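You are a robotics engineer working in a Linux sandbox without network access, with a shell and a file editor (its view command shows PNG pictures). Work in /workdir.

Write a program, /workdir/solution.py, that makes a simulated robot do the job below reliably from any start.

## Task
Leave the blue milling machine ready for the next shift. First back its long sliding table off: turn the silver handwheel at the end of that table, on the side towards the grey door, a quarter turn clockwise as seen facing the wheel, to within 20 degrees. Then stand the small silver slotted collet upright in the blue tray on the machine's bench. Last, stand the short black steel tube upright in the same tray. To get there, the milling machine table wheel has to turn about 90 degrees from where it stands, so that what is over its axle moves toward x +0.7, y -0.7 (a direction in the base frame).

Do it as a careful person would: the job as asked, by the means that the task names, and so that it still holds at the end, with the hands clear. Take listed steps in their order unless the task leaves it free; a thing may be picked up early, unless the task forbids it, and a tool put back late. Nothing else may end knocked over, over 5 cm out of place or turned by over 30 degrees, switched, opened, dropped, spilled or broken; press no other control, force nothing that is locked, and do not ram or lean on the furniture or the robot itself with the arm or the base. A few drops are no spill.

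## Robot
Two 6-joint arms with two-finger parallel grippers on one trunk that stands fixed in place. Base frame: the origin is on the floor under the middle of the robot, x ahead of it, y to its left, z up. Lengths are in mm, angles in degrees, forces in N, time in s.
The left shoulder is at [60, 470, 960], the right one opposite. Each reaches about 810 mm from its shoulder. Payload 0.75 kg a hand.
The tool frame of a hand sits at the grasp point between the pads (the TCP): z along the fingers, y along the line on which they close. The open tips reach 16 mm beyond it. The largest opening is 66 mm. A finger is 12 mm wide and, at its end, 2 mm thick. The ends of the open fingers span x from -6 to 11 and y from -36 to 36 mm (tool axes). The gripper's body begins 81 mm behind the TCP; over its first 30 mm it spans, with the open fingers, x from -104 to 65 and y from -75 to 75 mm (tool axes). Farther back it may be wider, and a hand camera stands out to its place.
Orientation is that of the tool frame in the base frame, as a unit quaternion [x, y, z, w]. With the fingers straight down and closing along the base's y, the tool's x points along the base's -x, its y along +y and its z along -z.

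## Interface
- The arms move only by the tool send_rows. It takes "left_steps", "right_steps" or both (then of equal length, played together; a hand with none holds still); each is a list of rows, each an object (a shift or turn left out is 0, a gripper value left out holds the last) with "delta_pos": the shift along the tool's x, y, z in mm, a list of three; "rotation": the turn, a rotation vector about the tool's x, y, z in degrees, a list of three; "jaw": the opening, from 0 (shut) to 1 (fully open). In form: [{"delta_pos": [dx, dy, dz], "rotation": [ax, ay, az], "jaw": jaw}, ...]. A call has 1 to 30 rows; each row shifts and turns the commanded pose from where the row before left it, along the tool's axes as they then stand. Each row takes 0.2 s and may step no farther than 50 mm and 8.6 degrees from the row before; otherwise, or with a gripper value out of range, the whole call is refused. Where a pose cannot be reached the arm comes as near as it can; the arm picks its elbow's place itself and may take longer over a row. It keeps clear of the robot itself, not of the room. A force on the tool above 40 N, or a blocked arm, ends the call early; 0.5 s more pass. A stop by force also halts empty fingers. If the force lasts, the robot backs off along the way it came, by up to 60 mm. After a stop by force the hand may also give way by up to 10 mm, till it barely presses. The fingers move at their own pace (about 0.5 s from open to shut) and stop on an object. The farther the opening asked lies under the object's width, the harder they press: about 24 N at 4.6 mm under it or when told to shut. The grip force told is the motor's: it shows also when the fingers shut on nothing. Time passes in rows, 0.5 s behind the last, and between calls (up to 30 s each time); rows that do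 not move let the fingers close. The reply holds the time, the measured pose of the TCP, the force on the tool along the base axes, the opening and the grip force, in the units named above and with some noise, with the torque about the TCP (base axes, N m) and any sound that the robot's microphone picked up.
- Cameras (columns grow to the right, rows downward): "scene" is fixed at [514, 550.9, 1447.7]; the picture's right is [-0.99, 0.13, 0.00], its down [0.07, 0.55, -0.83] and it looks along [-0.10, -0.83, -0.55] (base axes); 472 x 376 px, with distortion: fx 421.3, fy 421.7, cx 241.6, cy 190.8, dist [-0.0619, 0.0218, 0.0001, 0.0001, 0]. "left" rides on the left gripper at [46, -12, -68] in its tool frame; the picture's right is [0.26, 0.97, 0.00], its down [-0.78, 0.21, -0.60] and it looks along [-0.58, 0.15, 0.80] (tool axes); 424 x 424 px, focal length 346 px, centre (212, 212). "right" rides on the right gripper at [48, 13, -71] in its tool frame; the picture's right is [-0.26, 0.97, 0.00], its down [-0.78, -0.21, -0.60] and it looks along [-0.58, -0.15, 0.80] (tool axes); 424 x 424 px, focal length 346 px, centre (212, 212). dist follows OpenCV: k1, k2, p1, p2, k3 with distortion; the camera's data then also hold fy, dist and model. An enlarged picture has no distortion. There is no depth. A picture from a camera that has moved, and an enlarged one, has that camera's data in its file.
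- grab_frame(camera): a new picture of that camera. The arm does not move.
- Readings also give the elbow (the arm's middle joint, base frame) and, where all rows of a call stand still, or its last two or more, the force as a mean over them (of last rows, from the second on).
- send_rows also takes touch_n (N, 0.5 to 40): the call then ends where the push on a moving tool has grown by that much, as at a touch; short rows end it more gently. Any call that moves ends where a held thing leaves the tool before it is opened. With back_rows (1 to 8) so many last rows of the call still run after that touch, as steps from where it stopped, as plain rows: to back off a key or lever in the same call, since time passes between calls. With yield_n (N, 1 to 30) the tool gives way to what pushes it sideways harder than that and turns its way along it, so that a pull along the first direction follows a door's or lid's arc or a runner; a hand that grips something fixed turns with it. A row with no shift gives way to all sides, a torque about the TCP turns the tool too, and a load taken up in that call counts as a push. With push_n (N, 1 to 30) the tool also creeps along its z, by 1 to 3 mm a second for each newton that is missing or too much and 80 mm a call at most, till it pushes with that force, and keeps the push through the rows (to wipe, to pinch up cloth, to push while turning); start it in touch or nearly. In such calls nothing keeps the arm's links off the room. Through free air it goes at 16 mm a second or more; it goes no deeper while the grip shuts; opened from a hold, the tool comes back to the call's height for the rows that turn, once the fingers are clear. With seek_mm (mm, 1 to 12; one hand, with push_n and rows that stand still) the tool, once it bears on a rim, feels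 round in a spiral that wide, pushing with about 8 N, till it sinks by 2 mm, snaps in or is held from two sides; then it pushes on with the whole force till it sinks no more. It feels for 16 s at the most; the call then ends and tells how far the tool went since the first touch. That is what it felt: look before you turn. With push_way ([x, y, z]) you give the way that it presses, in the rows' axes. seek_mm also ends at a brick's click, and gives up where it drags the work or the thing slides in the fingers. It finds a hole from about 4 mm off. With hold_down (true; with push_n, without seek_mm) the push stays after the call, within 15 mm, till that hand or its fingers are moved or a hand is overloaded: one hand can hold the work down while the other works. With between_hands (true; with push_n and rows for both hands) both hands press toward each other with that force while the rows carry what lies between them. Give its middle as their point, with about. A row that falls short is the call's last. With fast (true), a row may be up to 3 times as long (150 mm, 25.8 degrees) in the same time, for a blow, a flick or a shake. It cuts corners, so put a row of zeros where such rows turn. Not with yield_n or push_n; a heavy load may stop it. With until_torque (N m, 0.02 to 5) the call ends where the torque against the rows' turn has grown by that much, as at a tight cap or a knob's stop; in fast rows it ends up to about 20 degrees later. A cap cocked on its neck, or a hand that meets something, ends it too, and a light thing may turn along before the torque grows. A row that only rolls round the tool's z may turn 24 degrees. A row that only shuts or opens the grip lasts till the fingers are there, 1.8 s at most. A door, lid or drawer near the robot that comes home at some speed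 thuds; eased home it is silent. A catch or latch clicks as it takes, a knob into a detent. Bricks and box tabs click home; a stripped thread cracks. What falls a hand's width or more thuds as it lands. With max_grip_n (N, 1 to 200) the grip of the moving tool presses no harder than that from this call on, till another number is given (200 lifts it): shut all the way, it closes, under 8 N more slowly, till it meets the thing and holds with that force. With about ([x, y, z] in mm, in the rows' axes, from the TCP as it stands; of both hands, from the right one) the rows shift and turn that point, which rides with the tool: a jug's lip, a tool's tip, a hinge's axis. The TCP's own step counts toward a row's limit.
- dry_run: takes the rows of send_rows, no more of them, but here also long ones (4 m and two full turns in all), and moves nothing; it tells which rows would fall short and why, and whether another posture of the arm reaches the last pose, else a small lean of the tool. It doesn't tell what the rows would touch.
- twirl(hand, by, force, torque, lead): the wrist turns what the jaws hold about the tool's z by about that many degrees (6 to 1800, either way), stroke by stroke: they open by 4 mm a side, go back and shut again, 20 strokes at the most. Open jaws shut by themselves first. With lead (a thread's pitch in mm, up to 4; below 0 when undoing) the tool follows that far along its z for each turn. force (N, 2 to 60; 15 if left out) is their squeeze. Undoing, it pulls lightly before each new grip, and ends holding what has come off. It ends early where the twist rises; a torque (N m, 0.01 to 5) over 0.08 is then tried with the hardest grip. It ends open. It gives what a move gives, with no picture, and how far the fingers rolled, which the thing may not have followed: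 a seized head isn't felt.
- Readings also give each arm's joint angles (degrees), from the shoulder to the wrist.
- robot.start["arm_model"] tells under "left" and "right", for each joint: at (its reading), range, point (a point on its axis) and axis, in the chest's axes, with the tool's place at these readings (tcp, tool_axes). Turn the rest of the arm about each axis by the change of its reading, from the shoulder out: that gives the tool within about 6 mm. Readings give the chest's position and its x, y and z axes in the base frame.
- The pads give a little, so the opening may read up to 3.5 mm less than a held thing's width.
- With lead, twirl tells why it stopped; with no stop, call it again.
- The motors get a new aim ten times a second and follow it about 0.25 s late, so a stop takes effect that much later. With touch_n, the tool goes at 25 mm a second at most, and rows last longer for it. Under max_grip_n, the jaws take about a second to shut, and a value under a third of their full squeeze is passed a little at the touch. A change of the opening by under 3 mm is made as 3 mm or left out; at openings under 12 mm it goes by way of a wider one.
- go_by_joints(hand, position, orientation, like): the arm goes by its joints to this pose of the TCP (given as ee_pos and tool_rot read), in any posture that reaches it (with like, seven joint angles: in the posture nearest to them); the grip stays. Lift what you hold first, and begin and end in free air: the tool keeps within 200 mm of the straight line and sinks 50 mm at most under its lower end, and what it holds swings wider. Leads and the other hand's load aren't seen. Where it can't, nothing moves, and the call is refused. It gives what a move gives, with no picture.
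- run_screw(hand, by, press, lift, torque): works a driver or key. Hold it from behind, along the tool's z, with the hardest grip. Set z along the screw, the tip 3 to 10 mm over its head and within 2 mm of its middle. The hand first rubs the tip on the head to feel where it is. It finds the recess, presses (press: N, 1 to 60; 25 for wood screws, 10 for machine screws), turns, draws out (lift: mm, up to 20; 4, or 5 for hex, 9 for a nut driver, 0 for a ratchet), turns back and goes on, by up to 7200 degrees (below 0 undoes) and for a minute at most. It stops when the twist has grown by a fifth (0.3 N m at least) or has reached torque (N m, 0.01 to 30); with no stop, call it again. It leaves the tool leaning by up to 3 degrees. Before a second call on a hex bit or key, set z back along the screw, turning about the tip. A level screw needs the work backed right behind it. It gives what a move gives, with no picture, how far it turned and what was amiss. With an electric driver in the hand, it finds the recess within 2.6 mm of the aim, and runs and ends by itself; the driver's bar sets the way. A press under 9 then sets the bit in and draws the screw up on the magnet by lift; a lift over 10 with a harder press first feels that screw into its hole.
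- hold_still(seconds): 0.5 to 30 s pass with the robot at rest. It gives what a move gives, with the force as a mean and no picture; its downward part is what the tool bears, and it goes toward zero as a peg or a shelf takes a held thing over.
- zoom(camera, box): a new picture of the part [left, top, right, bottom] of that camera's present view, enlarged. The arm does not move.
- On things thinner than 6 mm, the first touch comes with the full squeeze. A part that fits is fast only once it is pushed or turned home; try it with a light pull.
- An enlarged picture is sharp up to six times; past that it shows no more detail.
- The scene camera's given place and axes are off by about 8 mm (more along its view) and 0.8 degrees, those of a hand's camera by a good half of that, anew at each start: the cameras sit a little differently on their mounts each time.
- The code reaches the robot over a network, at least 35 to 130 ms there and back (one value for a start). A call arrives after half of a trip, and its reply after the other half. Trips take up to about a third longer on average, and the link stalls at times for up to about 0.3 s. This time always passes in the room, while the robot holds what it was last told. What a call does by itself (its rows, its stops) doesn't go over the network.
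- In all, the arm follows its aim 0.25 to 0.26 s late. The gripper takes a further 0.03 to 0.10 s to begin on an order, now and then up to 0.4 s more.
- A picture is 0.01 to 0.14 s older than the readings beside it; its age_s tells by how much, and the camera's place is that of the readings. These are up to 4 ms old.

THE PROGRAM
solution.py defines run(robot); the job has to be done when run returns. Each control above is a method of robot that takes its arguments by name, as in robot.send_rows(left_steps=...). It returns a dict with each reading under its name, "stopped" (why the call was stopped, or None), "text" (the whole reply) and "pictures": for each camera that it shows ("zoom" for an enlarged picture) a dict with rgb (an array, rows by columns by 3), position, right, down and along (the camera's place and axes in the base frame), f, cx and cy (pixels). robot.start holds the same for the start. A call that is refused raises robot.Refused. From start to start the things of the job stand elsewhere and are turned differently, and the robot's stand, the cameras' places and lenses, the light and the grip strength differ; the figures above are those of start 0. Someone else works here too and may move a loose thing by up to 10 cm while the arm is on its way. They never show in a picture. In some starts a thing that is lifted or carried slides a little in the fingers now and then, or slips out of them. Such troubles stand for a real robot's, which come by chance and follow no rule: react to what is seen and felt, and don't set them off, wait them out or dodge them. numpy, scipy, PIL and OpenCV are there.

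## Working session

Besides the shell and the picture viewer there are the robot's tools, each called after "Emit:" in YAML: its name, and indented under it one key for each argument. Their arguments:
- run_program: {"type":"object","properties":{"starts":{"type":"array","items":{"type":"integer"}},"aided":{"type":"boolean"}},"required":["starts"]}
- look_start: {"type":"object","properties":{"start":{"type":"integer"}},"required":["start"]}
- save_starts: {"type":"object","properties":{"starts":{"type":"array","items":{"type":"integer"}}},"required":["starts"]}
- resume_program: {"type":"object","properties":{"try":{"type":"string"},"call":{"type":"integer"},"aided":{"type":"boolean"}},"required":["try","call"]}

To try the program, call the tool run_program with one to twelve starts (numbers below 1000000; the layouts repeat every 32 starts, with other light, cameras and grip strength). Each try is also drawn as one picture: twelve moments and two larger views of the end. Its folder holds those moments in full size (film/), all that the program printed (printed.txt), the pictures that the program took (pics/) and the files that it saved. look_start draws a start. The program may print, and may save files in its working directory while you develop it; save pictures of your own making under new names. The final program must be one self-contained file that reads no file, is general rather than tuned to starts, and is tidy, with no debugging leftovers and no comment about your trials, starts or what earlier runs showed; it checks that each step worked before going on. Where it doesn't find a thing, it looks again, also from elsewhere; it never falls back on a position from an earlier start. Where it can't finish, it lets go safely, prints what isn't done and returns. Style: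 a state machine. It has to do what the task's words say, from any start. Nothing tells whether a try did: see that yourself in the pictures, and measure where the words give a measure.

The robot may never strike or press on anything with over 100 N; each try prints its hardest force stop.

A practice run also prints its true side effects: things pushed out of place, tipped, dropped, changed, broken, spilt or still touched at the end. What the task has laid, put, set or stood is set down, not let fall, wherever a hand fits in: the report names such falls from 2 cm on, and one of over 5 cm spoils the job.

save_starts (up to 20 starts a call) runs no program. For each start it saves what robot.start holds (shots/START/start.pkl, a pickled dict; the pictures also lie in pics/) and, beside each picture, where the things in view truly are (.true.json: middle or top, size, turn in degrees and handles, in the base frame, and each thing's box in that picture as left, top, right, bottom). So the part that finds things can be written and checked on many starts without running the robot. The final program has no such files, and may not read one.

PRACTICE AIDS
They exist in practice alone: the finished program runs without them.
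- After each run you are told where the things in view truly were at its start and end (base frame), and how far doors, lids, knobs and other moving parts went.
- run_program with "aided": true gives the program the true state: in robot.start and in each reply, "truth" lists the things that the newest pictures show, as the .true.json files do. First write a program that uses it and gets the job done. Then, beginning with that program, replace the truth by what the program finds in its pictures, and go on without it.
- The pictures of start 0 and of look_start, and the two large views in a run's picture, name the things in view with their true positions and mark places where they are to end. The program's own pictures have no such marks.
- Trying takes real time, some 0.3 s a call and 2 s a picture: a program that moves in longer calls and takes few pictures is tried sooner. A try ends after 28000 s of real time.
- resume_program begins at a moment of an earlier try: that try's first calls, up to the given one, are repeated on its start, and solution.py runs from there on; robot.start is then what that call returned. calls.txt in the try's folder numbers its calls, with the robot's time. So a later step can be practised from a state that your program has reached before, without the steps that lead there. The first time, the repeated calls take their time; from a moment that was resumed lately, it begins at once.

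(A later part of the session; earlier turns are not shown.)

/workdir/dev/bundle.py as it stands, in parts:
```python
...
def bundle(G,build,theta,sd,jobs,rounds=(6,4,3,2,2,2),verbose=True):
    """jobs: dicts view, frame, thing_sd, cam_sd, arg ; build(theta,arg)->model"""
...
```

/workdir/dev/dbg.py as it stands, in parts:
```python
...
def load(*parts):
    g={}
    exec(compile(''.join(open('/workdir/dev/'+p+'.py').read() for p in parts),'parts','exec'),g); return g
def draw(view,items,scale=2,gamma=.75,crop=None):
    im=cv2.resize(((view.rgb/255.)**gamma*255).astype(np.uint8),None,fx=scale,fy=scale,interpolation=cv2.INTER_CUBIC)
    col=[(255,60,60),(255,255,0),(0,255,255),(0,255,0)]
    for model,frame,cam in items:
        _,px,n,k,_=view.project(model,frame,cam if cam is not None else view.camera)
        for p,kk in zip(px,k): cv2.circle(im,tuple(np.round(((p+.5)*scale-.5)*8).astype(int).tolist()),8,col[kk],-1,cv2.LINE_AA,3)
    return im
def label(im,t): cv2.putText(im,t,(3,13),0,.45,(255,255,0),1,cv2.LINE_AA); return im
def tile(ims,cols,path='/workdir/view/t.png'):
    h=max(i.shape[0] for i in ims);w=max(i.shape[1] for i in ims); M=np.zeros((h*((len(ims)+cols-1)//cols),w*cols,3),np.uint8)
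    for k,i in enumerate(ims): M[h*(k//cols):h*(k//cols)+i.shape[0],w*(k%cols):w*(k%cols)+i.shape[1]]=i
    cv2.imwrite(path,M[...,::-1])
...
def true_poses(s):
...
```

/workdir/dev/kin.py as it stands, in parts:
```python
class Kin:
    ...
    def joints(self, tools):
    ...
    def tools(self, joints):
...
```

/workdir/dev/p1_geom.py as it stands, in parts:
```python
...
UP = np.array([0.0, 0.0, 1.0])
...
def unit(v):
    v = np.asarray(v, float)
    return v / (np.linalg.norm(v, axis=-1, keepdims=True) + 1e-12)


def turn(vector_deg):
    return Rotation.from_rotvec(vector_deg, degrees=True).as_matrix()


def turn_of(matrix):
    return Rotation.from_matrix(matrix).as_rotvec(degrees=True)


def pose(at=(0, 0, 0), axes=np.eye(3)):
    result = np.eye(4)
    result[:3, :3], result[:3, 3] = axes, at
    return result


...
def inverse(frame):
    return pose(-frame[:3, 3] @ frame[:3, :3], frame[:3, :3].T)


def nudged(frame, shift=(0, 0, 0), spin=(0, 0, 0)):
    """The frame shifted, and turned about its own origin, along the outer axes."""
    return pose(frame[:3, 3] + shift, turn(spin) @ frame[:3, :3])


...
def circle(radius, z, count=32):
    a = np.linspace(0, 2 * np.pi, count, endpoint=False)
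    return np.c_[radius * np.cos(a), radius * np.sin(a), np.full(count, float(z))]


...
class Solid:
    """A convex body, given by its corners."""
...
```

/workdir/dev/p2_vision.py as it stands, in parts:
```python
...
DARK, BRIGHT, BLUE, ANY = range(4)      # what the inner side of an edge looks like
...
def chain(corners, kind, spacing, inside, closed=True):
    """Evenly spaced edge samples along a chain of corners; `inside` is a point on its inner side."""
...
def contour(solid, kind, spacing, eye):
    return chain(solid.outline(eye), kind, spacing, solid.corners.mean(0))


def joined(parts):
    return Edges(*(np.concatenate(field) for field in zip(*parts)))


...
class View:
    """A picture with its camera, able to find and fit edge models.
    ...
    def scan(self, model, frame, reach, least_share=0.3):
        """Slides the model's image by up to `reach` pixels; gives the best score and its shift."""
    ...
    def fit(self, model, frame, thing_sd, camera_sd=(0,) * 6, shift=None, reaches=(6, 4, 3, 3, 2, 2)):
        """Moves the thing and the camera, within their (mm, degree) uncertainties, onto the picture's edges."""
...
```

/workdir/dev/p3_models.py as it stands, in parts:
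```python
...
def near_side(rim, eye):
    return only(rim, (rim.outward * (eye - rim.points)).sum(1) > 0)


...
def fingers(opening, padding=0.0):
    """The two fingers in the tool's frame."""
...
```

Emit:
run_program:
  starts: [9,3,16]
  aided: true

```text
start 9: the program ran to its end; ended at 234 s after 93 calls; force stops 0; side effects: none; picture: runs/010_start9/film.png
truly, at the start (base frame, mm): milling machine table wheel middle [807.0, -152.0, 1046.0], turned to -0.0 degrees (shut -7200.0, open 7200.0); collet middle [379.0, -128.0, 867.0], turned 77.0 degrees; out tray top [611.0, -129.0, 855.0], turned 18.0 degrees; steel spacer middle [373.0, -17.0, 880.0], turned 88.0 degrees; dispatch tray middle [611.0, -129.0, 871.0], turned 18.0 degrees
truly, at the end (base frame, mm): milling machine table wheel middle [807.0, -152.0, 1046.0], turned to -0.0 degrees (shut -7200.0, open 7200.0); collet middle [379.0, -128.0, 867.0], turned 77.0 degrees; out tray top [611.0, -129.0, 855.0], turned 18.0 degrees; steel spacer middle [373.0, -17.0, 880.0], turned 88.0 degrees; dispatch tray middle [611.0, -129.0, 871.0], turned 18.0 degrees
truly, parts that move: milling machine table wheel turns from -7200 (shut) to 7200 (open) degrees: -0 at the start, -0 to -0 on the way, -0 at the end
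33.3] dq [ 5.8  3.8 -5.3  6.6 -5.4  5. ] lag [ 0.34  2.51 -1.41 -0.7   0.1  -0.33] F [1.2, -0.5, -8.8] []
a q [ -22.3   28.5   36.3 -123.    19.    34.1] dq [ 0.   0.  -0.1 -6.7  0.1  0.8] lag [ 0.33  2.48 -1.26 -0.05  0.02 -1.12] F [-0.9, 1.2, -6.6] []
b q [ -28.1   25.4   42.  -117.6   24.3   28.7] dq [-5.7 -3.1  5.7  5.4  5.3 -5.4] lag [ 0.05 -0.39 -0.96  0.59  0.69 -1.7 ] F [-1.6, 1.1, 5.2] []
a q [ -28.    25.3   41.9 -117.5   19.1   28.2] dq [ 0.  -0.1 -0.1  0.1 -5.3 -0.5] lag [ 0.04 -0.28 -0.88  0.49 -0.05 -1.22] F [-1.2, 1.7, 4.5] []
b q [ -22.3   28.5   36.4 -121.9   24.7   33. ] dq [ 5.7  3.2 -5.5 -4.4  5.7  4.8] lag [ 0.32  2.52 -1.42 -1.06  0.27 -0.  ] F [7.2, -5.0, -7.3] []
a q [ -22.2   28.5   41.3 -117.    18.9   34. ] dq [ 0.1  0.   4.9  4.9 -5.8  1. ] lag [ 0.19  2.52 -0.35  0.01  0.1  -1.01] F [20.6, -11.4, -8.8] []
b q [ -28.2   25.8   37.5 -124.    24.5   29.2] dq [-6.  -2.7 -3.8 -6.9  5.6 -4.8] lag [ 0.16 -0.83 -2.52  0.95  0.5  -2.22] F [-21.8, 13.4, 4.3] []
a q [ -22.4   25.5   36.7 -117.6   19.1   34.5] dq [ 5.8 -0.3 -0.8  6.3 -5.4  5.2] lag [ 0.35 -0.48 -1.69  0.6  -0.14 -1.46] F [-20.4, 11.2, 5.9] []
b q [ -28.2   28.6   42.1 -123.8   24.7   29.1] dq [-5.9  3.2  5.4 -6.2  5.6 -5.4] lag [ 0.21  2.36 -1.12  0.79  0.3  -2.08] F [20.6, -14.0, -6.5] []
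a q [ -28.2   28.8   37.1 -118.7   19.1   35.8] dq [ 0.   0.2 -5.   5.1 -5.6  6.7] lag [ 0.19  2.2  -2.11  1.73 -0.07 -2.75] F [-1.2, 1.7, -7.7] []
b q [ -22.2   25.2   41.5 -122.9   24.8   27.9] dq [ 6.  -3.6  4.4 -4.2  5.7 -7.8] lag [ 0.21 -0.22 -0.48 -0.1   0.21 -0.93] F [-2.4, -0.6, 4.7] []
small q [ -21.9   24.8   41.9 -122.4   24.9   28. ] dq [ 0.3 -0.4  0.5  0.5  0.1  0. ] lag [ 0.26 -0.24 -0.54 -0.22  0.51 -0.57] F [4.5, -2.9, 3.8] []
small q [ -21.6   24.7   42.6 -122.7   25.2   29. ] dq [ 0.3 -0.2  0.6 -0.3  0.3  1. ] lag [ 0.36 -0.48 -0.77  0.53  0.64 -1.16] F [3.6, -2.1, 4.0] []
small q [ -21.1   24.2   43.2 -123.2   25.6   30.3] dq [ 0.4 -0.5  0.7 -0.5  0.5  1.3] lag [ 0.33 -0.41 -1.03  1.41  0.58 -2.06] F [-1.6, -0.8, 4.9] []
small q [ -21.6   24.3   43.2 -122.7   25.2   28.5] dq [-0.4  0.1 -0.   0.5 -0.4 -1.7] lag [-0.02  0.32 -1.82  0.13  0.22 -1.12] F [-12.0, 6.9, 0.4] []
small q [ -22.4   24.3   42.6 -124.8   24.7   28.9] dq [-0.8  0.  -0.6 -2.  -0.5  0.4] lag [ 0.01  1.09 -2.03  1.37 -0.13 -2.34] F [-5.4, 5.0, -2.0] []
small q [ -23.3   24.3   41.6 -124.9   23.5   27.4] dq [-0.9 -0.  -1.  -0.1 -1.2 -1.5] lag [ 0.11  1.9  -1.82  0.7   0.27 -1.62] F [3.1, -1.1, -6.5] []

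start 3: the program ran to its end; ended at 237 s after 93 calls; force stops 0; side effects: none; picture: runs/010_start3/film.png
truly, at the start (base frame, mm): milling machine table wheel middle [807.0, -152.0, 1046.0], turned to -0.0 degrees (shut -7200.0, open 7200.0); collet middle [345.0, -156.0, 867.0], turned 43.0 degrees; out tray top [607.0, -118.0, 854.0], turned -172.0 degrees; steel spacer middle [339.0, -12.0, 880.0], turned -82.0 degrees; dispatch tray middle [607.0, -118.0, 870.0], turned -172.0 degrees
truly, at the end (base frame, mm): milling machine table wheel middle [807.0, -152.0, 1046.0], turned to -0.0 degrees (shut -7200.0, open 7200.0); collet middle [345.0, -156.0, 867.0], turned 43.0 degrees; out tray top [607.0, -118.0, 854.0], turned -172.0 degrees; steel spacer middle [339.0, -12.0, 880.0], turned -82.0 degrees; dispatch tray middle [607.0, -118.0, 870.0], turned -172.0 degrees
truly, parts that move: milling machine table wheel turns from -7200 (shut) to 7200 (open) degrees: -0 at the start, -0 to -0 on the way, -0 at the end
   34.1] dq [ 5.6  3.5 -5.   4.7 -5.6  6.7] lag [ 0.21  2.84 -0.93  0.14  0.33 -1.06] F [4.4, -0.4, -6.6] []
a q [ -22.2   28.2   35.7 -121.7   18.8   32.9] dq [ 0.   0.  -0.2 -4.6  0.1 -1.1] lag [ 0.19  2.83 -0.7  -1.28  0.24  0.08] F [3.1, -0.6, -6.7] []
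b q [ -27.8   24.7   41.  -115.9   24.3   26.8] dq [-5.7 -3.5  5.3  5.8  5.5 -6.1] lag [-0.16  0.35  0.02 -1.07  0.7   0.17] F [6.0, -3.2, 3.5] []
a q [ -27.9   24.6   41.1 -116.6   19.1   27.4] dq [-0.  -0.1  0.1 -0.7 -5.2  0.6] lag [-0.12  0.4  -0.11 -0.39 -0.07 -0.44] F [-2.6, 3.3, 3.7] []
b q [ -22.3   28.3   35.8 -122.    24.1   33.1] dq [ 5.5  3.7 -5.3 -5.4  5.   5.6] lag [ 0.35  2.74 -0.79 -1.02  0.9  -0.07] F [-1.4, 0.5, -6.1] []
a q [ -22.2   28.5   41.1 -116.7   18.7   33.4] dq [ 0.1  0.2  5.3  5.3 -5.4  0.3] lag [ 0.23  2.52 -0.13 -0.3   0.26 -0.36] F [24.0, -11.1, -7.1] []
b q [ -28.    24.9   36.3 -123.    24.5   28.3] dq [-5.8 -3.5 -4.9 -6.3  5.8 -5.1] lag [ 0.    0.06 -1.26  0.01  0.5  -1.3 ] F [-20.9, 12.9, 4.7] []
a q [ -22.1   24.9   36.2 -117.    18.9   33.3] dq [ 5.9 -0.  -0.1  6.  -5.6  5. ] lag [ 0.11  0.1  -1.18  0.01  0.15 -0.29] F [-14.0, 8.7, 4.4] []
b q [ -28.1   28.3   41.2 -122.5   24.2   27.5] dq [-5.9  3.4  5.  -5.5  5.4 -5.7] lag [ 0.05  2.75 -0.16 -0.46  0.78 -0.55] F [25.9, -15.9, -6.3] []
a q [ -28.1   28.4   36.3 -117.3   18.7   34.4] dq [-0.1  0.1 -4.9  5.3 -5.5  6.9] lag [ 0.15  2.65 -1.25  0.28  0.28 -1.43] F [0.6, 1.2, -6.8] []
b q [ -22.1   24.8   40.8 -122.    24.5   27.1] dq [ 6.  -3.5  4.6 -4.7  5.7 -7.3] lag [ 0.1   0.16  0.18 -1.    0.55 -0.1 ] F [4.5, -3.4, 3.6] []
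small q [ -21.8   24.6   41.6 -122.2   24.6   28. ] dq [ 0.3 -0.2  0.7 -0.2  0.2  0.9] lag [ 0.25 -0.05 -0.16 -0.35  0.76 -0.56] F [3.8, -2.5, 4.9] []
small q [ -21.5   24.3   42.6 -123.2   25.2   29.7] dq [ 0.4 -0.3  1.  -0.9  0.5  1.8] lag [ 0.26 -0.11 -0.76  0.96  0.62 -1.92] F [7.3, -4.5, 4.2] []
small q [ -21.    24.1   42.9 -122.2   25.6   29.2] dq [ 0.5 -0.2  0.3  1.   0.4 -0.5] lag [ 0.18 -0.27 -0.67  0.35  0.62 -1.03] F [5.5, -3.5, 4.5] []
small q [ -21.6   24.    42.8 -122.8   25.1   28.6] dq [-0.6 -0.1 -0.  -0.6 -0.5 -0.7] lag [-0.    0.61 -1.45  0.15  0.33 -1.18] F [-8.5, 6.1, -0.7] []
small q [ -22.3   24.    41.7 -122.8   24.2   26.9] dq [-0.7 -0.  -1.2 -0.  -0.8 -1.7] lag [-0.07  1.41 -1.08 -0.63  0.35 -0.3 ] F [-10.0, 5.2, -2.5] []
small q [ -23.2   24.    41.1 -124.    23.5   26.8] dq [-0.9  0.  -0.6 -1.3 -0.7 -0.1] lag [-0.02  2.19 -1.28 -0.16  0.29 -1.04] F [-6.6, 4.3, -5.6] []

start 16: the program ran to its end; ended at 238 s after 93 calls; force stops 0; side effects: none; picture: runs/010_start16/film.png
truly, at the start (base frame, mm): milling machine table wheel middle [807.0, -152.0, 1046.0], turned to -0.0 degrees (shut -7200.0, open 7200.0); collet middle [323.0, -48.0, 867.0], turned -64.0 degrees; out tray top [632.0, -114.0, 855.0], turned -70.0 degrees; steel spacer middle [416.0, -89.0, 880.0], turned -107.0 degrees; dispatch tray middle [632.0, -114.0, 871.0], turned -70.0 degrees
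truly, at the end (base frame, mm): milling machine table wheel middle [807.0, -152.0, 1046.0], turned to -0.0 degrees (shut -7200.0, open 7200.0); collet middle [323.0, -48.0, 867.0], turned -64.0 degrees; out tray top [632.0, -114.0, 855.0], turned -70.0 degrees; steel spacer middle [416.0, -89.0, 880.0], turned -107.0 degrees; dispatch tray middle [632.0, -114.0, 871.0], turned -70.0 degrees
truly, parts that move: milling machine table wheel turns from -7200 (shut) to 7200 (open) degrees: -0 at the start, -0 to -0 on the way, -0 at the end
    34.9] dq [ 5.6  3.9 -3.9  3.6 -5.3  8.2] lag [ 0.37  2.39 -1.4   1.21 -0.04 -1.94] F [2.4, -1.0, -7.2] []
a q [ -22.3   28.7   36.  -122.4   18.6   34. ] dq [ 0.   0.1 -0.4 -4.2 -0.4 -1. ] lag [ 0.34  2.31 -0.95 -0.56  0.35 -0.98] F [-1.1, 0.1, -5.5] []
b q [ -27.8   25.1   41.1 -116.4   24.5   27.4] dq [-5.5 -3.5  5.2  6.   5.8 -6.6] lag [-0.15 -0.14 -0.12 -0.58  0.51 -0.36] F [2.0, -1.5, 4.1] []
a q [ -27.9   25.1   41.2 -116.4   18.9   27.3] dq [-0.1 -0.   0.1 -0.  -5.6 -0.1] lag [-0.06 -0.1  -0.2  -0.57  0.13 -0.3 ] F [-4.0, 2.8, 3.8] []
b q [ -22.4   28.8   36.3 -122.3   24.5   33.1] dq [ 5.6  3.7 -4.9 -5.8  5.7  5.8] lag [ 0.37  2.21 -1.26 -0.74  0.47 -0.14] F [1.9, -1.7, -6.8] []
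a q [ -22.3   29.2   40.9 -117.2   19.    34.1] dq [ 0.   0.4  4.6  5.1 -5.5  0.9] lag [ 0.35  1.8   0.09  0.15  0.02 -1.05] F [15.6, -7.4, -4.6] []
b q [ -28.    25.7   36.8 -123.1   24.7   28.1] dq [-5.6 -3.5 -4.1 -6.   5.7 -5.9] lag [-0.05 -0.67 -1.82  0.12  0.35 -1.14] F [-17.7, 11.5, 4.5] []
a q [ -22.    25.4   36.4 -116.4   19.1   33.3] dq [ 6.  -0.2 -0.4  6.8 -5.5  5.2] lag [-0.   -0.42 -1.41 -0.64 -0.15 -0.3 ] F [-17.1, 10.1, 4.2] []
b q [ -28.1   28.8   41.6 -123.1   24.1   28. ] dq [-6.1  3.4  5.2 -6.7  5.  -5.3] lag [ 0.14  2.19 -0.61  0.11  0.87 -1.02] F [23.9, -15.3, -5.1] []
a q [ -28.2   28.8   36.3 -116.9   18.8   33.6] dq [-0.  -0.1 -5.3  6.3 -5.3  5.6] lag [ 0.19  2.24 -1.27 -0.15  0.18 -0.61] F [0.3, 1.4, -7.0] []
b q [ -22.3   25.4   41.5 -123.4   24.6   28.2] dq [ 5.9 -3.3  5.3 -6.6  5.8 -5.4] lag [ 0.28 -0.41 -0.53  0.42  0.38 -1.25] F [4.3, -3.8, 5.8] []
small q [ -21.8   25.    41.9 -122.7   24.9   28.3] dq [ 0.5 -0.4  0.4  0.7  0.3  0.1] lag [ 0.21 -0.4  -0.49  0.12  0.5  -0.92] F [-0.8, -1.2, 4.9] []
small q [ -21.5   24.8   42.7 -123.1   25.3   29.4] dq [ 0.3 -0.2  0.8 -0.4  0.4  1.1] lag [ 0.29 -0.56 -0.88  0.91  0.46 -1.6 ] F [4.3, -3.4, 4.2] []
small q [ -21.1   24.4   43.  -122.8   25.6   29.7] dq [ 0.4 -0.4  0.3  0.3  0.3  0.3] lag [ 0.28 -0.57 -0.79  1.    0.6  -1.46] F [3.5, -3.1, 3.7] []
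small q [ -21.5   24.2   42.8 -123.2   25.3   28.8] dq [-0.4 -0.2 -0.2 -0.3 -0.3 -0.9] lag [-0.08  0.39 -1.39  0.55  0.14 -1.4 ] F [-9.8, 6.6, 0.7] []
small q [ -22.4   24.3   42.2 -123.8   24.4   27.8] dq [-0.9  0.1 -0.6 -0.7 -0.9 -1. ] lag [-0.02  1.11 -1.63  0.44  0.24 -1.17] F [-4.3, 3.6, -2.6] []
small q [ -23.2   24.3   41.1 -124.5   23.4   27.2] dq [-0.8 -0.  -1.1 -0.6 -1.  -0.6] lag [ 0.    1.92 -1.31  0.28  0.43 -1.41] F [-4.8, 3.0, -5.7] []
```

```bash
cd /workdir/dev; cat > t6.py <<'E'
from dbg import *
globals().update(load('p1_geom','kin'))
for s in (9,3,16):
    d,LOG=pickle.load(open(f'../runs/010_start{s}/log.pkl','rb')); K=Kin.__new__(Kin); K.__dict__=d
    q=K.joints([l['read'] for l in LOG]); c=K.joints([l['cmd'] for l in LOG]); b=K.joints([l['before'] for l in LOG]); lag=c-q; dq=q-b
    print('start',s,[l['notes'] for l in LOG if l['notes']])
    for g in range(4):
        sl=np.zeros(len(LOG),bool); sl[1+23*g:1+23*g+17]=True
        print(' base',q[1+23*g].round(),end=': ')
        for j in range(6):
            up=sl&(dq[:,j]>1.5); dn=sl&(dq[:,j]<-1.5)
            print('[%5.2f %5.2f ±%.2f]'%(lag[up,j].mean(),lag[dn,j].mean(),np.r_[lag[up,j]-lag[up,j].mean(),lag[dn,j]-lag[dn,j].mean()].std()),end=' ')
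        print()
    tau=[]
    for l,qq in zip(LOG,q):
        T=K.tools(np.vstack([qq,qq+np.eye(6)*.01])); Jv=(T[1:,:3,3]-T[0,:3,3])/1000/np.radians(.01); Jw=turn_of(T[1:,:3,:3]@T[0,:3,:3].T)/.01
        tau.append(Jv@l['F']+Jw@l['M'])
    tau=np.array(tau)
    for j in range(6):
        a=np.polyfit(lag[:70,j],tau[:70,j],1); print('   j',j,'Nm/deg, off',a,'resid %.2f'%(tau[:70,j]-np.polyval(a,lag[:70,j])).std())
E
python3 t6.py; head -30 ../runs/010_start9/printed.txt
```

```text
start 9 []
 base [-25.  70.  86.   1.  51.  -1.]: [ 0.50  0.18 ±0.14] [ 1.93 -0.22 ±0.11] [ 0.02 -0.70 ±0.13] [-0.89 -1.27 ±0.27] [ 0.16 -0.44 ±0.15] [ 0.61  0.43 ±0.34] 
 base [-25.  56.  71.  11.  40.  -1.]: [ 0.44  0.15 ±0.09] [ 2.20 -0.35 ±0.11] [-0.18 -0.95 ±0.21] [-1.02 -1.49 ±0.33] [-0.07 -0.28 ±0.21] [ 0.79  0.54 ±0.29] 
 base [-25.  35.  41.   1.  36.  -0.]: [ 0.40  0.04 ±0.07] [ 2.61  0.05 ±0.14] [-0.24 -0.96 ±0.20] [-1.39 -1.47 ±0.13] [ 0.44 -0.37 ±0.18] [ 0.71  0.50 ±0.21] 
 base [ -25.   28.   39. -118.   22.   29.]: [ 0.29  0.08 ±0.07] [ 2.48 -0.23 ±0.24] [-0.73 -1.48 ±0.46] [ 0.25 -0.21 ±0.86] [ 0.43 -0.02 ±0.17] [-0.62 -1.60 ±0.85] 
   j 0 Nm/deg, off [-1.56  0.35] resid 0.52
   j 1 Nm/deg, off [-1.58  0.82] resid 1.87
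   j 2 Nm/deg, off [-6.02 -2.78] resid 2.71
   j 3 Nm/deg, off [-0.07 -0.11] resid 0.14
   j 4 Nm/deg, off [-2.83 -0.48] resid 2.10
   j 5 Nm/deg, off [-0.04  0.03] resid 0.06
start 3 []
 base [-25.  70.  86.   1.  50.  -1.]: [ 0.39  0.11 ±0.07] [ 1.92  0.04 ±0.11] [ 0.49 -0.65 ±0.11] [-1.01 -1.33 ±0.08] [-0.03 -0.53 ±0.14] [ 0.87  0.32 ±0.11] 
 base [-25.  55.  70.  11.  41.  -0.]: [ 0.33  0.09 ±0.09] [ 2.42  0.21 ±0.16] [ 0.36 -0.44 ±0.22] [-1.05 -1.38 ±0.21] [-0.19 -0.67 ±0.18] [ 0.81  0.46 ±0.21] 
 base [-25.  35.  41.   2.  36.  -0.]: [ 0.32  0.04 ±0.08] [ 2.99  0.50 ±0.18] [ 0.44 -0.34 ±0.32] [-1.29 -1.62 ±0.27] [-0.18 -0.81 ±0.24] [ 0.81  0.41 ±0.31] 
 base [ -25.   28.   39. -119.   22.   30.]: [ 0.19 -0.05 ±0.09] [ 2.77  0.27 ±0.09] [ 0.01 -0.85 ±0.23] [-0.50 -0.93 ±0.54] [ 0.74  0.20 ±0.19] [-0.28 -0.31 ±0.58] 
   j 0 Nm/deg, off [-1.95  0.36] resid 0.46
   j 1 Nm/deg, off [-1.6   1.34] resid 2.01
   j 2 Nm/deg, off [-6.5  -0.22] resid 2.49
   j 3 Nm/deg, off [-0.17 -0.23] resid 0.16
   j 4 Nm/deg, off [-1.43 -0.56] resid 2.34
   j 5 Nm/deg, off [-0.04  0.02] resid 0.07
start 16 []
 base [-25.  70.  85.   1.  51.  -1.]: [ 0.48  0.14 ±0.13] [ 1.59 -0.35 ±0.19] [ 0.12 -0.76 ±0.28] [-1.05 -1.28 ±0.20] [ 0.06 -0.26 ±0.21] [ 0.77  0.61 ±0.26] 
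 base [-25.  55.  70.  11.  41.  -0.]: [ 0.37  0.14 ±0.11] [ 1.98 -0.18 ±0.17] [ 0.00 -0.53 ±0.22] [-0.94 -1.40 ±0.21] [-0.02 -0.42 ±0.25] [ 0.72  0.49 ±0.31] 
 base [-25.  35.  41.   1.  35.  -0.]: [ 0.36  0.01 ±0.12] [ 2.45  0.03 ±0.12] [ 0.20 -0.65 ±0.31] [-1.29 -1.23 ±0.37] [-0.01 -0.44 ±0.30] [ 0.37  0.35 ±0.30] 
 base [ -25.   28.   39. -119.   21.   30.]: [ 0.28 -0.01 ±0.12] [ 2.38 -0.22 ±0.25] [-0.08 -1.10 ±0.43] [-0.12 -0.36 ±0.64] [ 0.57  0.16 ±0.19] [-0.53 -0.70 ±0.66] 
   j 0 Nm/deg, off [-1.62  0.41] resid 0.46
   j 1 Nm/deg, off [-1.83  0.78] resid 1.90
   j 2 Nm/deg, off [-6.52 -1.48] resid 2.54
   j 3 Nm/deg, off [-0.11 -0.12] resid 0.15
   j 4 Nm/deg, off [-2.64 -0.44] resid 1.97
   j 5 Nm/deg, off [-0.02  0.02] resid 0.06
[[38.07 81.87 79.01  0.12 93.2  37.96]] [38.1, -3.0, 0.0, 90.2, 0.2, 93.3, 38.0]
out q [-20.6  94.   95.1   0.8  80.1  -0.6] dq [-58.7  12.1  16.1   0.7 -13.1 -38.5] lag [ 0.6   1.05 -0.14 -0.82 -0.1   0.58] F [16.0, -4.2, 7.6] []
base q [-25.2  70.1  85.6   1.3  50.6  -0.8] dq [ -4.6 -23.9  -9.6   0.4 -29.5  -0.2] lag [ 0.19 -0.07 -0.55 -1.26 -0.61  0.75] F [-13.3, 7.6, -1.4] []
a q [-22.5  67.3  82.8  -1.9  52.9   2.4] dq [ 2.7 -2.8 -2.7 -3.1  2.2  3.2] lag [ 0.49 -0.25 -0.81 -1.14  0.15  0.57] F [-16.4, 5.2, -5.1] []
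b q [-28.2  71.1  87.8   4.1  47.4  -3.7] dq [-5.7  3.8  5.   6.  -5.4 -6.1] lag [ 0.18  1.93  0.16 -1.15 -0.45  0.7 ] F [17.2, -8.0, 1.6] []
a q [-28.2  67.1  88.    4.1  47.3   2. ] dq [-0.  -4.   0.2 -0.  -0.1  5.7] lag [ 0.22 -0.1   0.01 -1.14 -0.3   1.  ] F [0.1, 0.9, 6.6] []
b q [-22.8  71.1  82.7  -1.3  53.   -3.8] dq [ 5.5  4.  -5.3 -5.5  5.7 -5.8] lag [ 0.76  1.92 -0.67 -1.66  0.04  0.79] F [2.2, -2.0, -7.9] []
a q [-22.4  67.4  87.9   3.9  47.3  -3.7] dq [ 0.4 -3.7  5.2  5.3 -5.6  0.1] lag [ 0.39 -0.42  0.12 -0.93 -0.34  0.7 ] F [1.7, -2.3, 7.0] []
b q [-28.4  71.   82.9  -1.4  52.8   2. ] dq [-6.   3.6 -5.  -5.3  5.4  5.7] lag [ 0.41  2.03 -0.87 -1.59  0.24  1.  ] F [1.2, 0.5, -10.6] []
a q [-22.4  71.2  82.8  -2.   47.5  -3.1] dq [ 6.   0.2 -0.1 -0.6 -5.2 -5.1] lag [ 0.41  1.79 -0.79 -0.98 -0.55  0.06] F [0.2, -2.0, -6.2] []
b q [-28.   67.4  88.1   3.9  52.8   2.4] dq [-5.6 -3.8  5.3  5.9  5.3  5.5] lag [-0.   -0.38 -0.1  -0.85  0.18  0.59] F [2.2, 0.2, 5.8] []
a q [-28.2  70.9  88.1  -2.   53.1   2.7] dq [-0.2  3.6  0.  -5.8  0.2  0.3] lag [ 0.21  2.07 -0.11 -1.01 -0.06  0.3 ] F [12.8, -7.1, -1.4] []
b q [-22.5  67.1  82.5   4.2  47.8  -3.6] dq [ 5.7 -3.9 -5.6  6.2 -5.3 -6.3] lag [ 0.51 -0.08 -0.47 -1.21 -0.79  0.62] F [-15.3, 5.2, -2.5] []
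a q [-22.4  71.2  82.5   4.1  52.9   2.7] dq [ 0.1  4.1  0.1 -0.1  5.1  6.3] lag [ 0.4   1.84 -0.53 -1.1   0.12  0.31] F [7.8, -4.4, -5.3] []
b q [-28.2  67.3  88.   -1.6  47.2  -3.7] dq [-5.8 -3.9  5.5 -5.7 -5.7 -6.4] lag [ 0.21 -0.27 -0.02 -1.42 -0.16  0.73] F [2.2, 0.2, 6.8] []
a q [-28.3  71.1  82.9   3.9  52.9  -3.8] dq [-0.1  3.9 -5.2  5.5  5.8 -0. ] lag [ 0.33  1.87 -0.87 -0.87  0.05  0.78] F [2.0, -0.4, -9.5] []
b q [-22.3  67.3  88.1  -2.   47.3   2.6] dq [ 6.  -3.8  5.2 -5.9 -5.7  6.4] lag [ 0.3  -0.28 -0.07 -1.02 -0.26  0.36] F [-6.9, 2.3, 1.3] []
a q [-22.2  71.1  88.    3.3  52.7  -2.7] dq [ 0.1  3.9 -0.1  5.3  5.4 -5.3] lag [ 0.21  1.86  0.   -0.33  0.33 -0.33] F [16.3, -7.7, -0.4] []
b q [-28.1  67.1  82.7  -1.9  47.4   2.6] dq [-5.9 -4.  -5.3 -5.3 -5.3  5.2] lag [ 0.08 -0.13 -0.68 -1.08 -0.38  0.45] F [-15.0, 8.5, -2.4] []
small q [-28.1  66.9  82.7  -1.6  47.4   2.6] dq [ 0.  -0.2 -0.   0.3 -0.   0.1] lag [ 0.47 -0.28 -0.26 -1.01  0.04  0.77] F [-5.0, 2.0, 1.8] []
small q [-27.7  66.4  82.8  -1.2  47.7   3. ] dq [ 0.4 -0.4  0.1  0.4  0.3  0.4] lag [ 0.5  -0.23  0.05 -1.01  0.14  0.81] F [-1.0, -0.6, 3.2] []
small q [-27.4  66.   83.1  -0.6  48.2   3.1] dq [ 0.3 -0.4  0.3  0.5  0.5  0.1] lag [ 0.59 -0.24  0.14 -1.16  0.04  1.11] F [-1.8, 0.5, 3.2] []
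small q [-27.7  66.   83.   -1.7  47.7   3. ] dq [-0.3 -0.  -0.1 -1.  -0.4 -0.1] lag [ 0.06  0.6  -0.59 -0.95 -0.34  0.41] F [-3.5, 1.3, -0.9] []
small q [-28.7  66.1  82.4  -2.1  46.8   2. ] dq [-1.   0.1 -0.6 -0.4 -1.  -1. ] lag [ 0.26  1.33 -0.77 -1.34 -0.15  0.65] F [2.3, -1.0, -3.5] []
small q [-29.4  66.4  81.7  -2.9  45.9   1.3] dq [-0.8  0.3 -0.7 -0.9 -0.9 -0.7] lag [ 0.22  1.83 -0.89 -1.28 -0.06  0.53] F [8.6, -3.3, -4.8] []
base q [-25.3  55.5  71.4  11.1  40.2  -0.6] dq [  4.1 -10.9 -10.3  14.   -5.6  -1.9] lag [ 0.32 -0.51 -1.38 -1.08 -0.24  0.6 ] F [-16.9, 8.3, -0.8] []
a q [-28.   52.3  73.1   8.1  43.   -3.5] dq [-2.7 -3.2  1.8 -3.   2.8 -2.9] lag [ 0.05 -0.33 -0.14 -1.08 -0.05  0.49] F [-0.2, 0.5, 2.7] []
b q [-22.4  56.   68.   14.   37.1   2.4] dq [ 5.6  3.6 -5.2  5.9 -5.9  5.9] lag [ 0.43  2.03 -0.96 -0.98 -0.14  0.55] F [10.1, -5.2, -2.8] []
a q [-28.1  55.9  67.8  14.1  42.7  -3.4] dq [-5.7 -0.  -0.2  0.1  5.5 -5.9] lag [ 0.15  2.05 -0.75 -1.05  0.31  0.44] F [8.9, -3.3, -5.2] []
b q [-22.4  52.4  73.3   8.5  37.    2.2] dq [ 5.8 -3.6  5.5 -5.5 -5.7  5.6] lag [ 0.36 -0.4  -0.27 -1.51 -0.01  0.84] F [3.8, -2.3, 7.4] []
```

```bash
cd /workdir/dev; cat > t7.py <<'E'
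from dbg import *
from bundle import bundle
G=load('p1_geom','p2_vision','p3_models','p4_find'); globals().update(G)
LOG=pickle.load(open('../runs/008_start9/log.pkl','rb')); T=true_poses(9)
print([(i,l[0]) for i,l in enumerate(LOG)])
ims=[]
for i in (9,10,11,12,13):
    p=LOG[i][1]; im=cv2.resize(((p['rgb'][:260,110:330]/255.)**.55*255).astype(np.uint8),None,fx=3,fy=3,interpolation=cv2.INTER_CUBIC); ims.append(im)
tile(ims[:3]+ims[4:],4)
E
python3 t7.py
```

```text
[(0, 'mount'), (1, 'wheel'), (2, 'wheel'), (3, 'wheel'), (4, 'wheel'), (5, 'wheel'), (6, 'collet'), (7, 'collet'), (8, 'collet'), (9, 'collet'), (10, 'collet'), (11, 'colletheld'), (12, 'colletheld'), (13, 'collet'), (14, 'tube'), (15, 'tube'), (16, 'tube'), (17, 'tube'), (18, 'tube'), (19, 'tubeheld'), (20, 'tubeheld'), (21, 'tube')]
```

View /workdir/view/t.png

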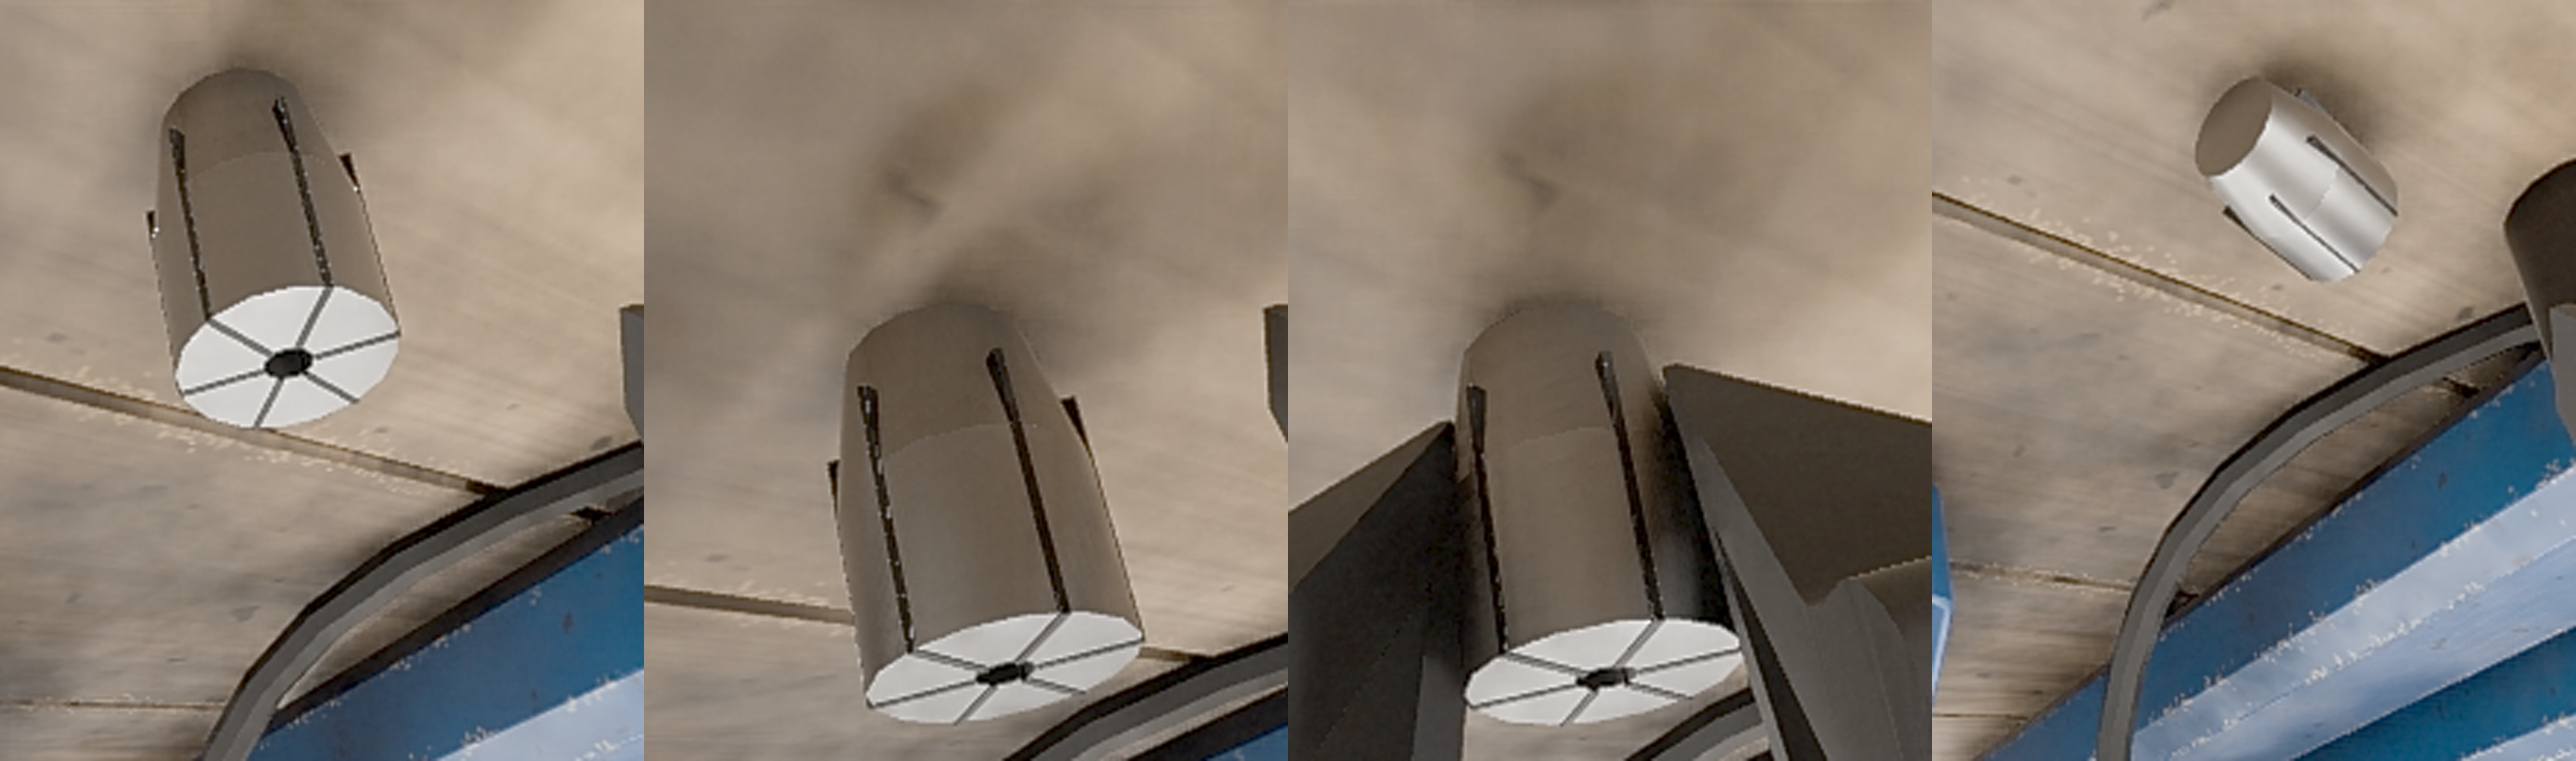

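```bash
cd /workdir/dev; cat > t7.py <<'E'
from dbg import *
from bundle import bundle
G=load('p1_geom','p2_vision','p3_models','p4_find'); globals().update(G)
LOG=pickle.load(open('../runs/008_start9/log.pkl','rb')); T=true_poses(9)
def line(a,b,half,sp):
    return joined([chain([a+s,b+s],DARK,sp,(a+b)/2,closed=False) for s in (half,-half)])
def build(t,arg):
    if arg=='tube':
        body=Solid(circle(t['R'],30),circle(t['R'],30-t['H'])); bore=chain(circle(t['bore'],30),DARK,3,UP*30); rim=chain(circle(t['R'],30),BRIGHT,4,UP*30)
        return lambda eye: joined([contour(body,DARK,2.5,eye),bore,near_side(rim,eye)])
    body=Solid(circle(t['r'],17,24),circle(t['r'],t['zt'],24),circle(t['rf'],17-t['h'],24))
    rim=chain(circle(t['r'],17),ANY,2.5,UP*17); hole=chain(circle(t['hole'],17),DARK,1.5,UP*17)
    def model(eye):
        parts=[contour(body,ANY,2,eye),hole,near_side(rim,eye)]
        for a in range(0,360,60):
            A=turn([0,0,a]); o,s=A[:,0],A[:,1]
            parts.append(line(o*3.5+UP*17,o*11.5+UP*17,s*t['w'],2.7))
            if unit(eye-o*12)@o>.3:
                parts.append(line(o*t['rs']+UP*17,o*t['rs']+UP*t['zs'],s*t['ws'],3)); parts.append(chain([o*t['rs']+UP*t['zs']+s*.4,o*t['rs']+UP*t['zs']-s*.4],DARK,1,o*12,closed=False))
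        return joined(parts)
    return model
th=dict(R=14.9,H=60,bore=9,r=11.8,zt=-4,rf=8.8,h=34,hole=2.6,w=.55,rs=12,zs=-10,ws=.6)
jobs=[]
for i in (9,10,12,14,15,16,17,18):
    tag,p,rd,op,gm=LOG[i]; arg='tube' if 'tube' in tag else 'collet'; m=build(th,arg)
    v=View(p,None,[(rd@pose((2.9,-.5,2.5)),fingers(op,1.5))]); fr=T[arg]
    if i==12: fr=rd@inverse(LOG[11][2])@fr
    c=[]
    for sp in ((0,10,20,30,40,50) if arg=='collet' else (0,)):
      for dz in (-8,-4,0,4,8):
        g=nudged(fr,v.camera[:3,2]*dz,(0,0,sp)); sc,sh=v.scan(m,g,90); f=v.fit(m,g,(8,8,8,3,3,8),shift=sh,reaches=(8,6,4,3,2,2)); c.append(f)
    f=max(c,key=lambda f:f.score); print(i,tag,round(f.score,2),(f.pose-fr)[:3,3],turn_of(f.pose[:3,:3]))
    jobs.append(dict(view=v,frame=f.pose,thing_sd=(5,5,5,3,3,3),cam_sd=(0,)*6,arg=arg))
th=bundle(G,build,th,{'*':2,'h':.05,'H':.05},jobs,rounds=(4,4,3,3,2,2,2))
tile([label(draw(j['view'],[(build(th,j['arg']),*j['now'])],scale=2,gamma=.6)[:620,150:700],'%.2f'%j['score']) for j in jobs],4)
E
python3 t7.py
```

```text
9 collet 0.74 [-1.33 -0.36  4.2 ] [-1.22 -4.21 79.66]
10 collet 0.75 [-1.82 -0.73  1.91] [-1.18 -3.75 79.37]
12 colletheld 0.76 [-0.7  -0.29  2.33] [-1.75 -5.08 80.06]
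14 tube 0.69 [-3.37  5.34  8.65] [ 0.71 -1.9   0.64]
15 tube 0.76 [-2.77  3.24  5.94] [ 2.26 -2.86 -0.25]
16 tube 0.61 [-4.18  1.28  7.11] [ 1.9  -2.33  2.94]
17 tube 0.72 [-2.22  2.48  3.9 ] [ 2.12 -3.05 -0.58]
18 tube 0.73 [-1.92  1.74  2.09] [ 1.33 -3.21  1.9 ]
4 score 0.714
4 score 0.730
3 score 0.751
3 score 0.746
2 score 0.744
2 score 0.739
2 score 0.736
R 15.3(0.1); H 60.0(0.0); bore 9.0(0.1); r 12.4(0.1); zt -1.8(0.9); rf 8.9(0.3); h 34.0(0.0); hole 2.4(0.1); w 0.6(0.1); rs 12.4(0.1); zs -11.3(0.6); ws 0.5(0.1)
```

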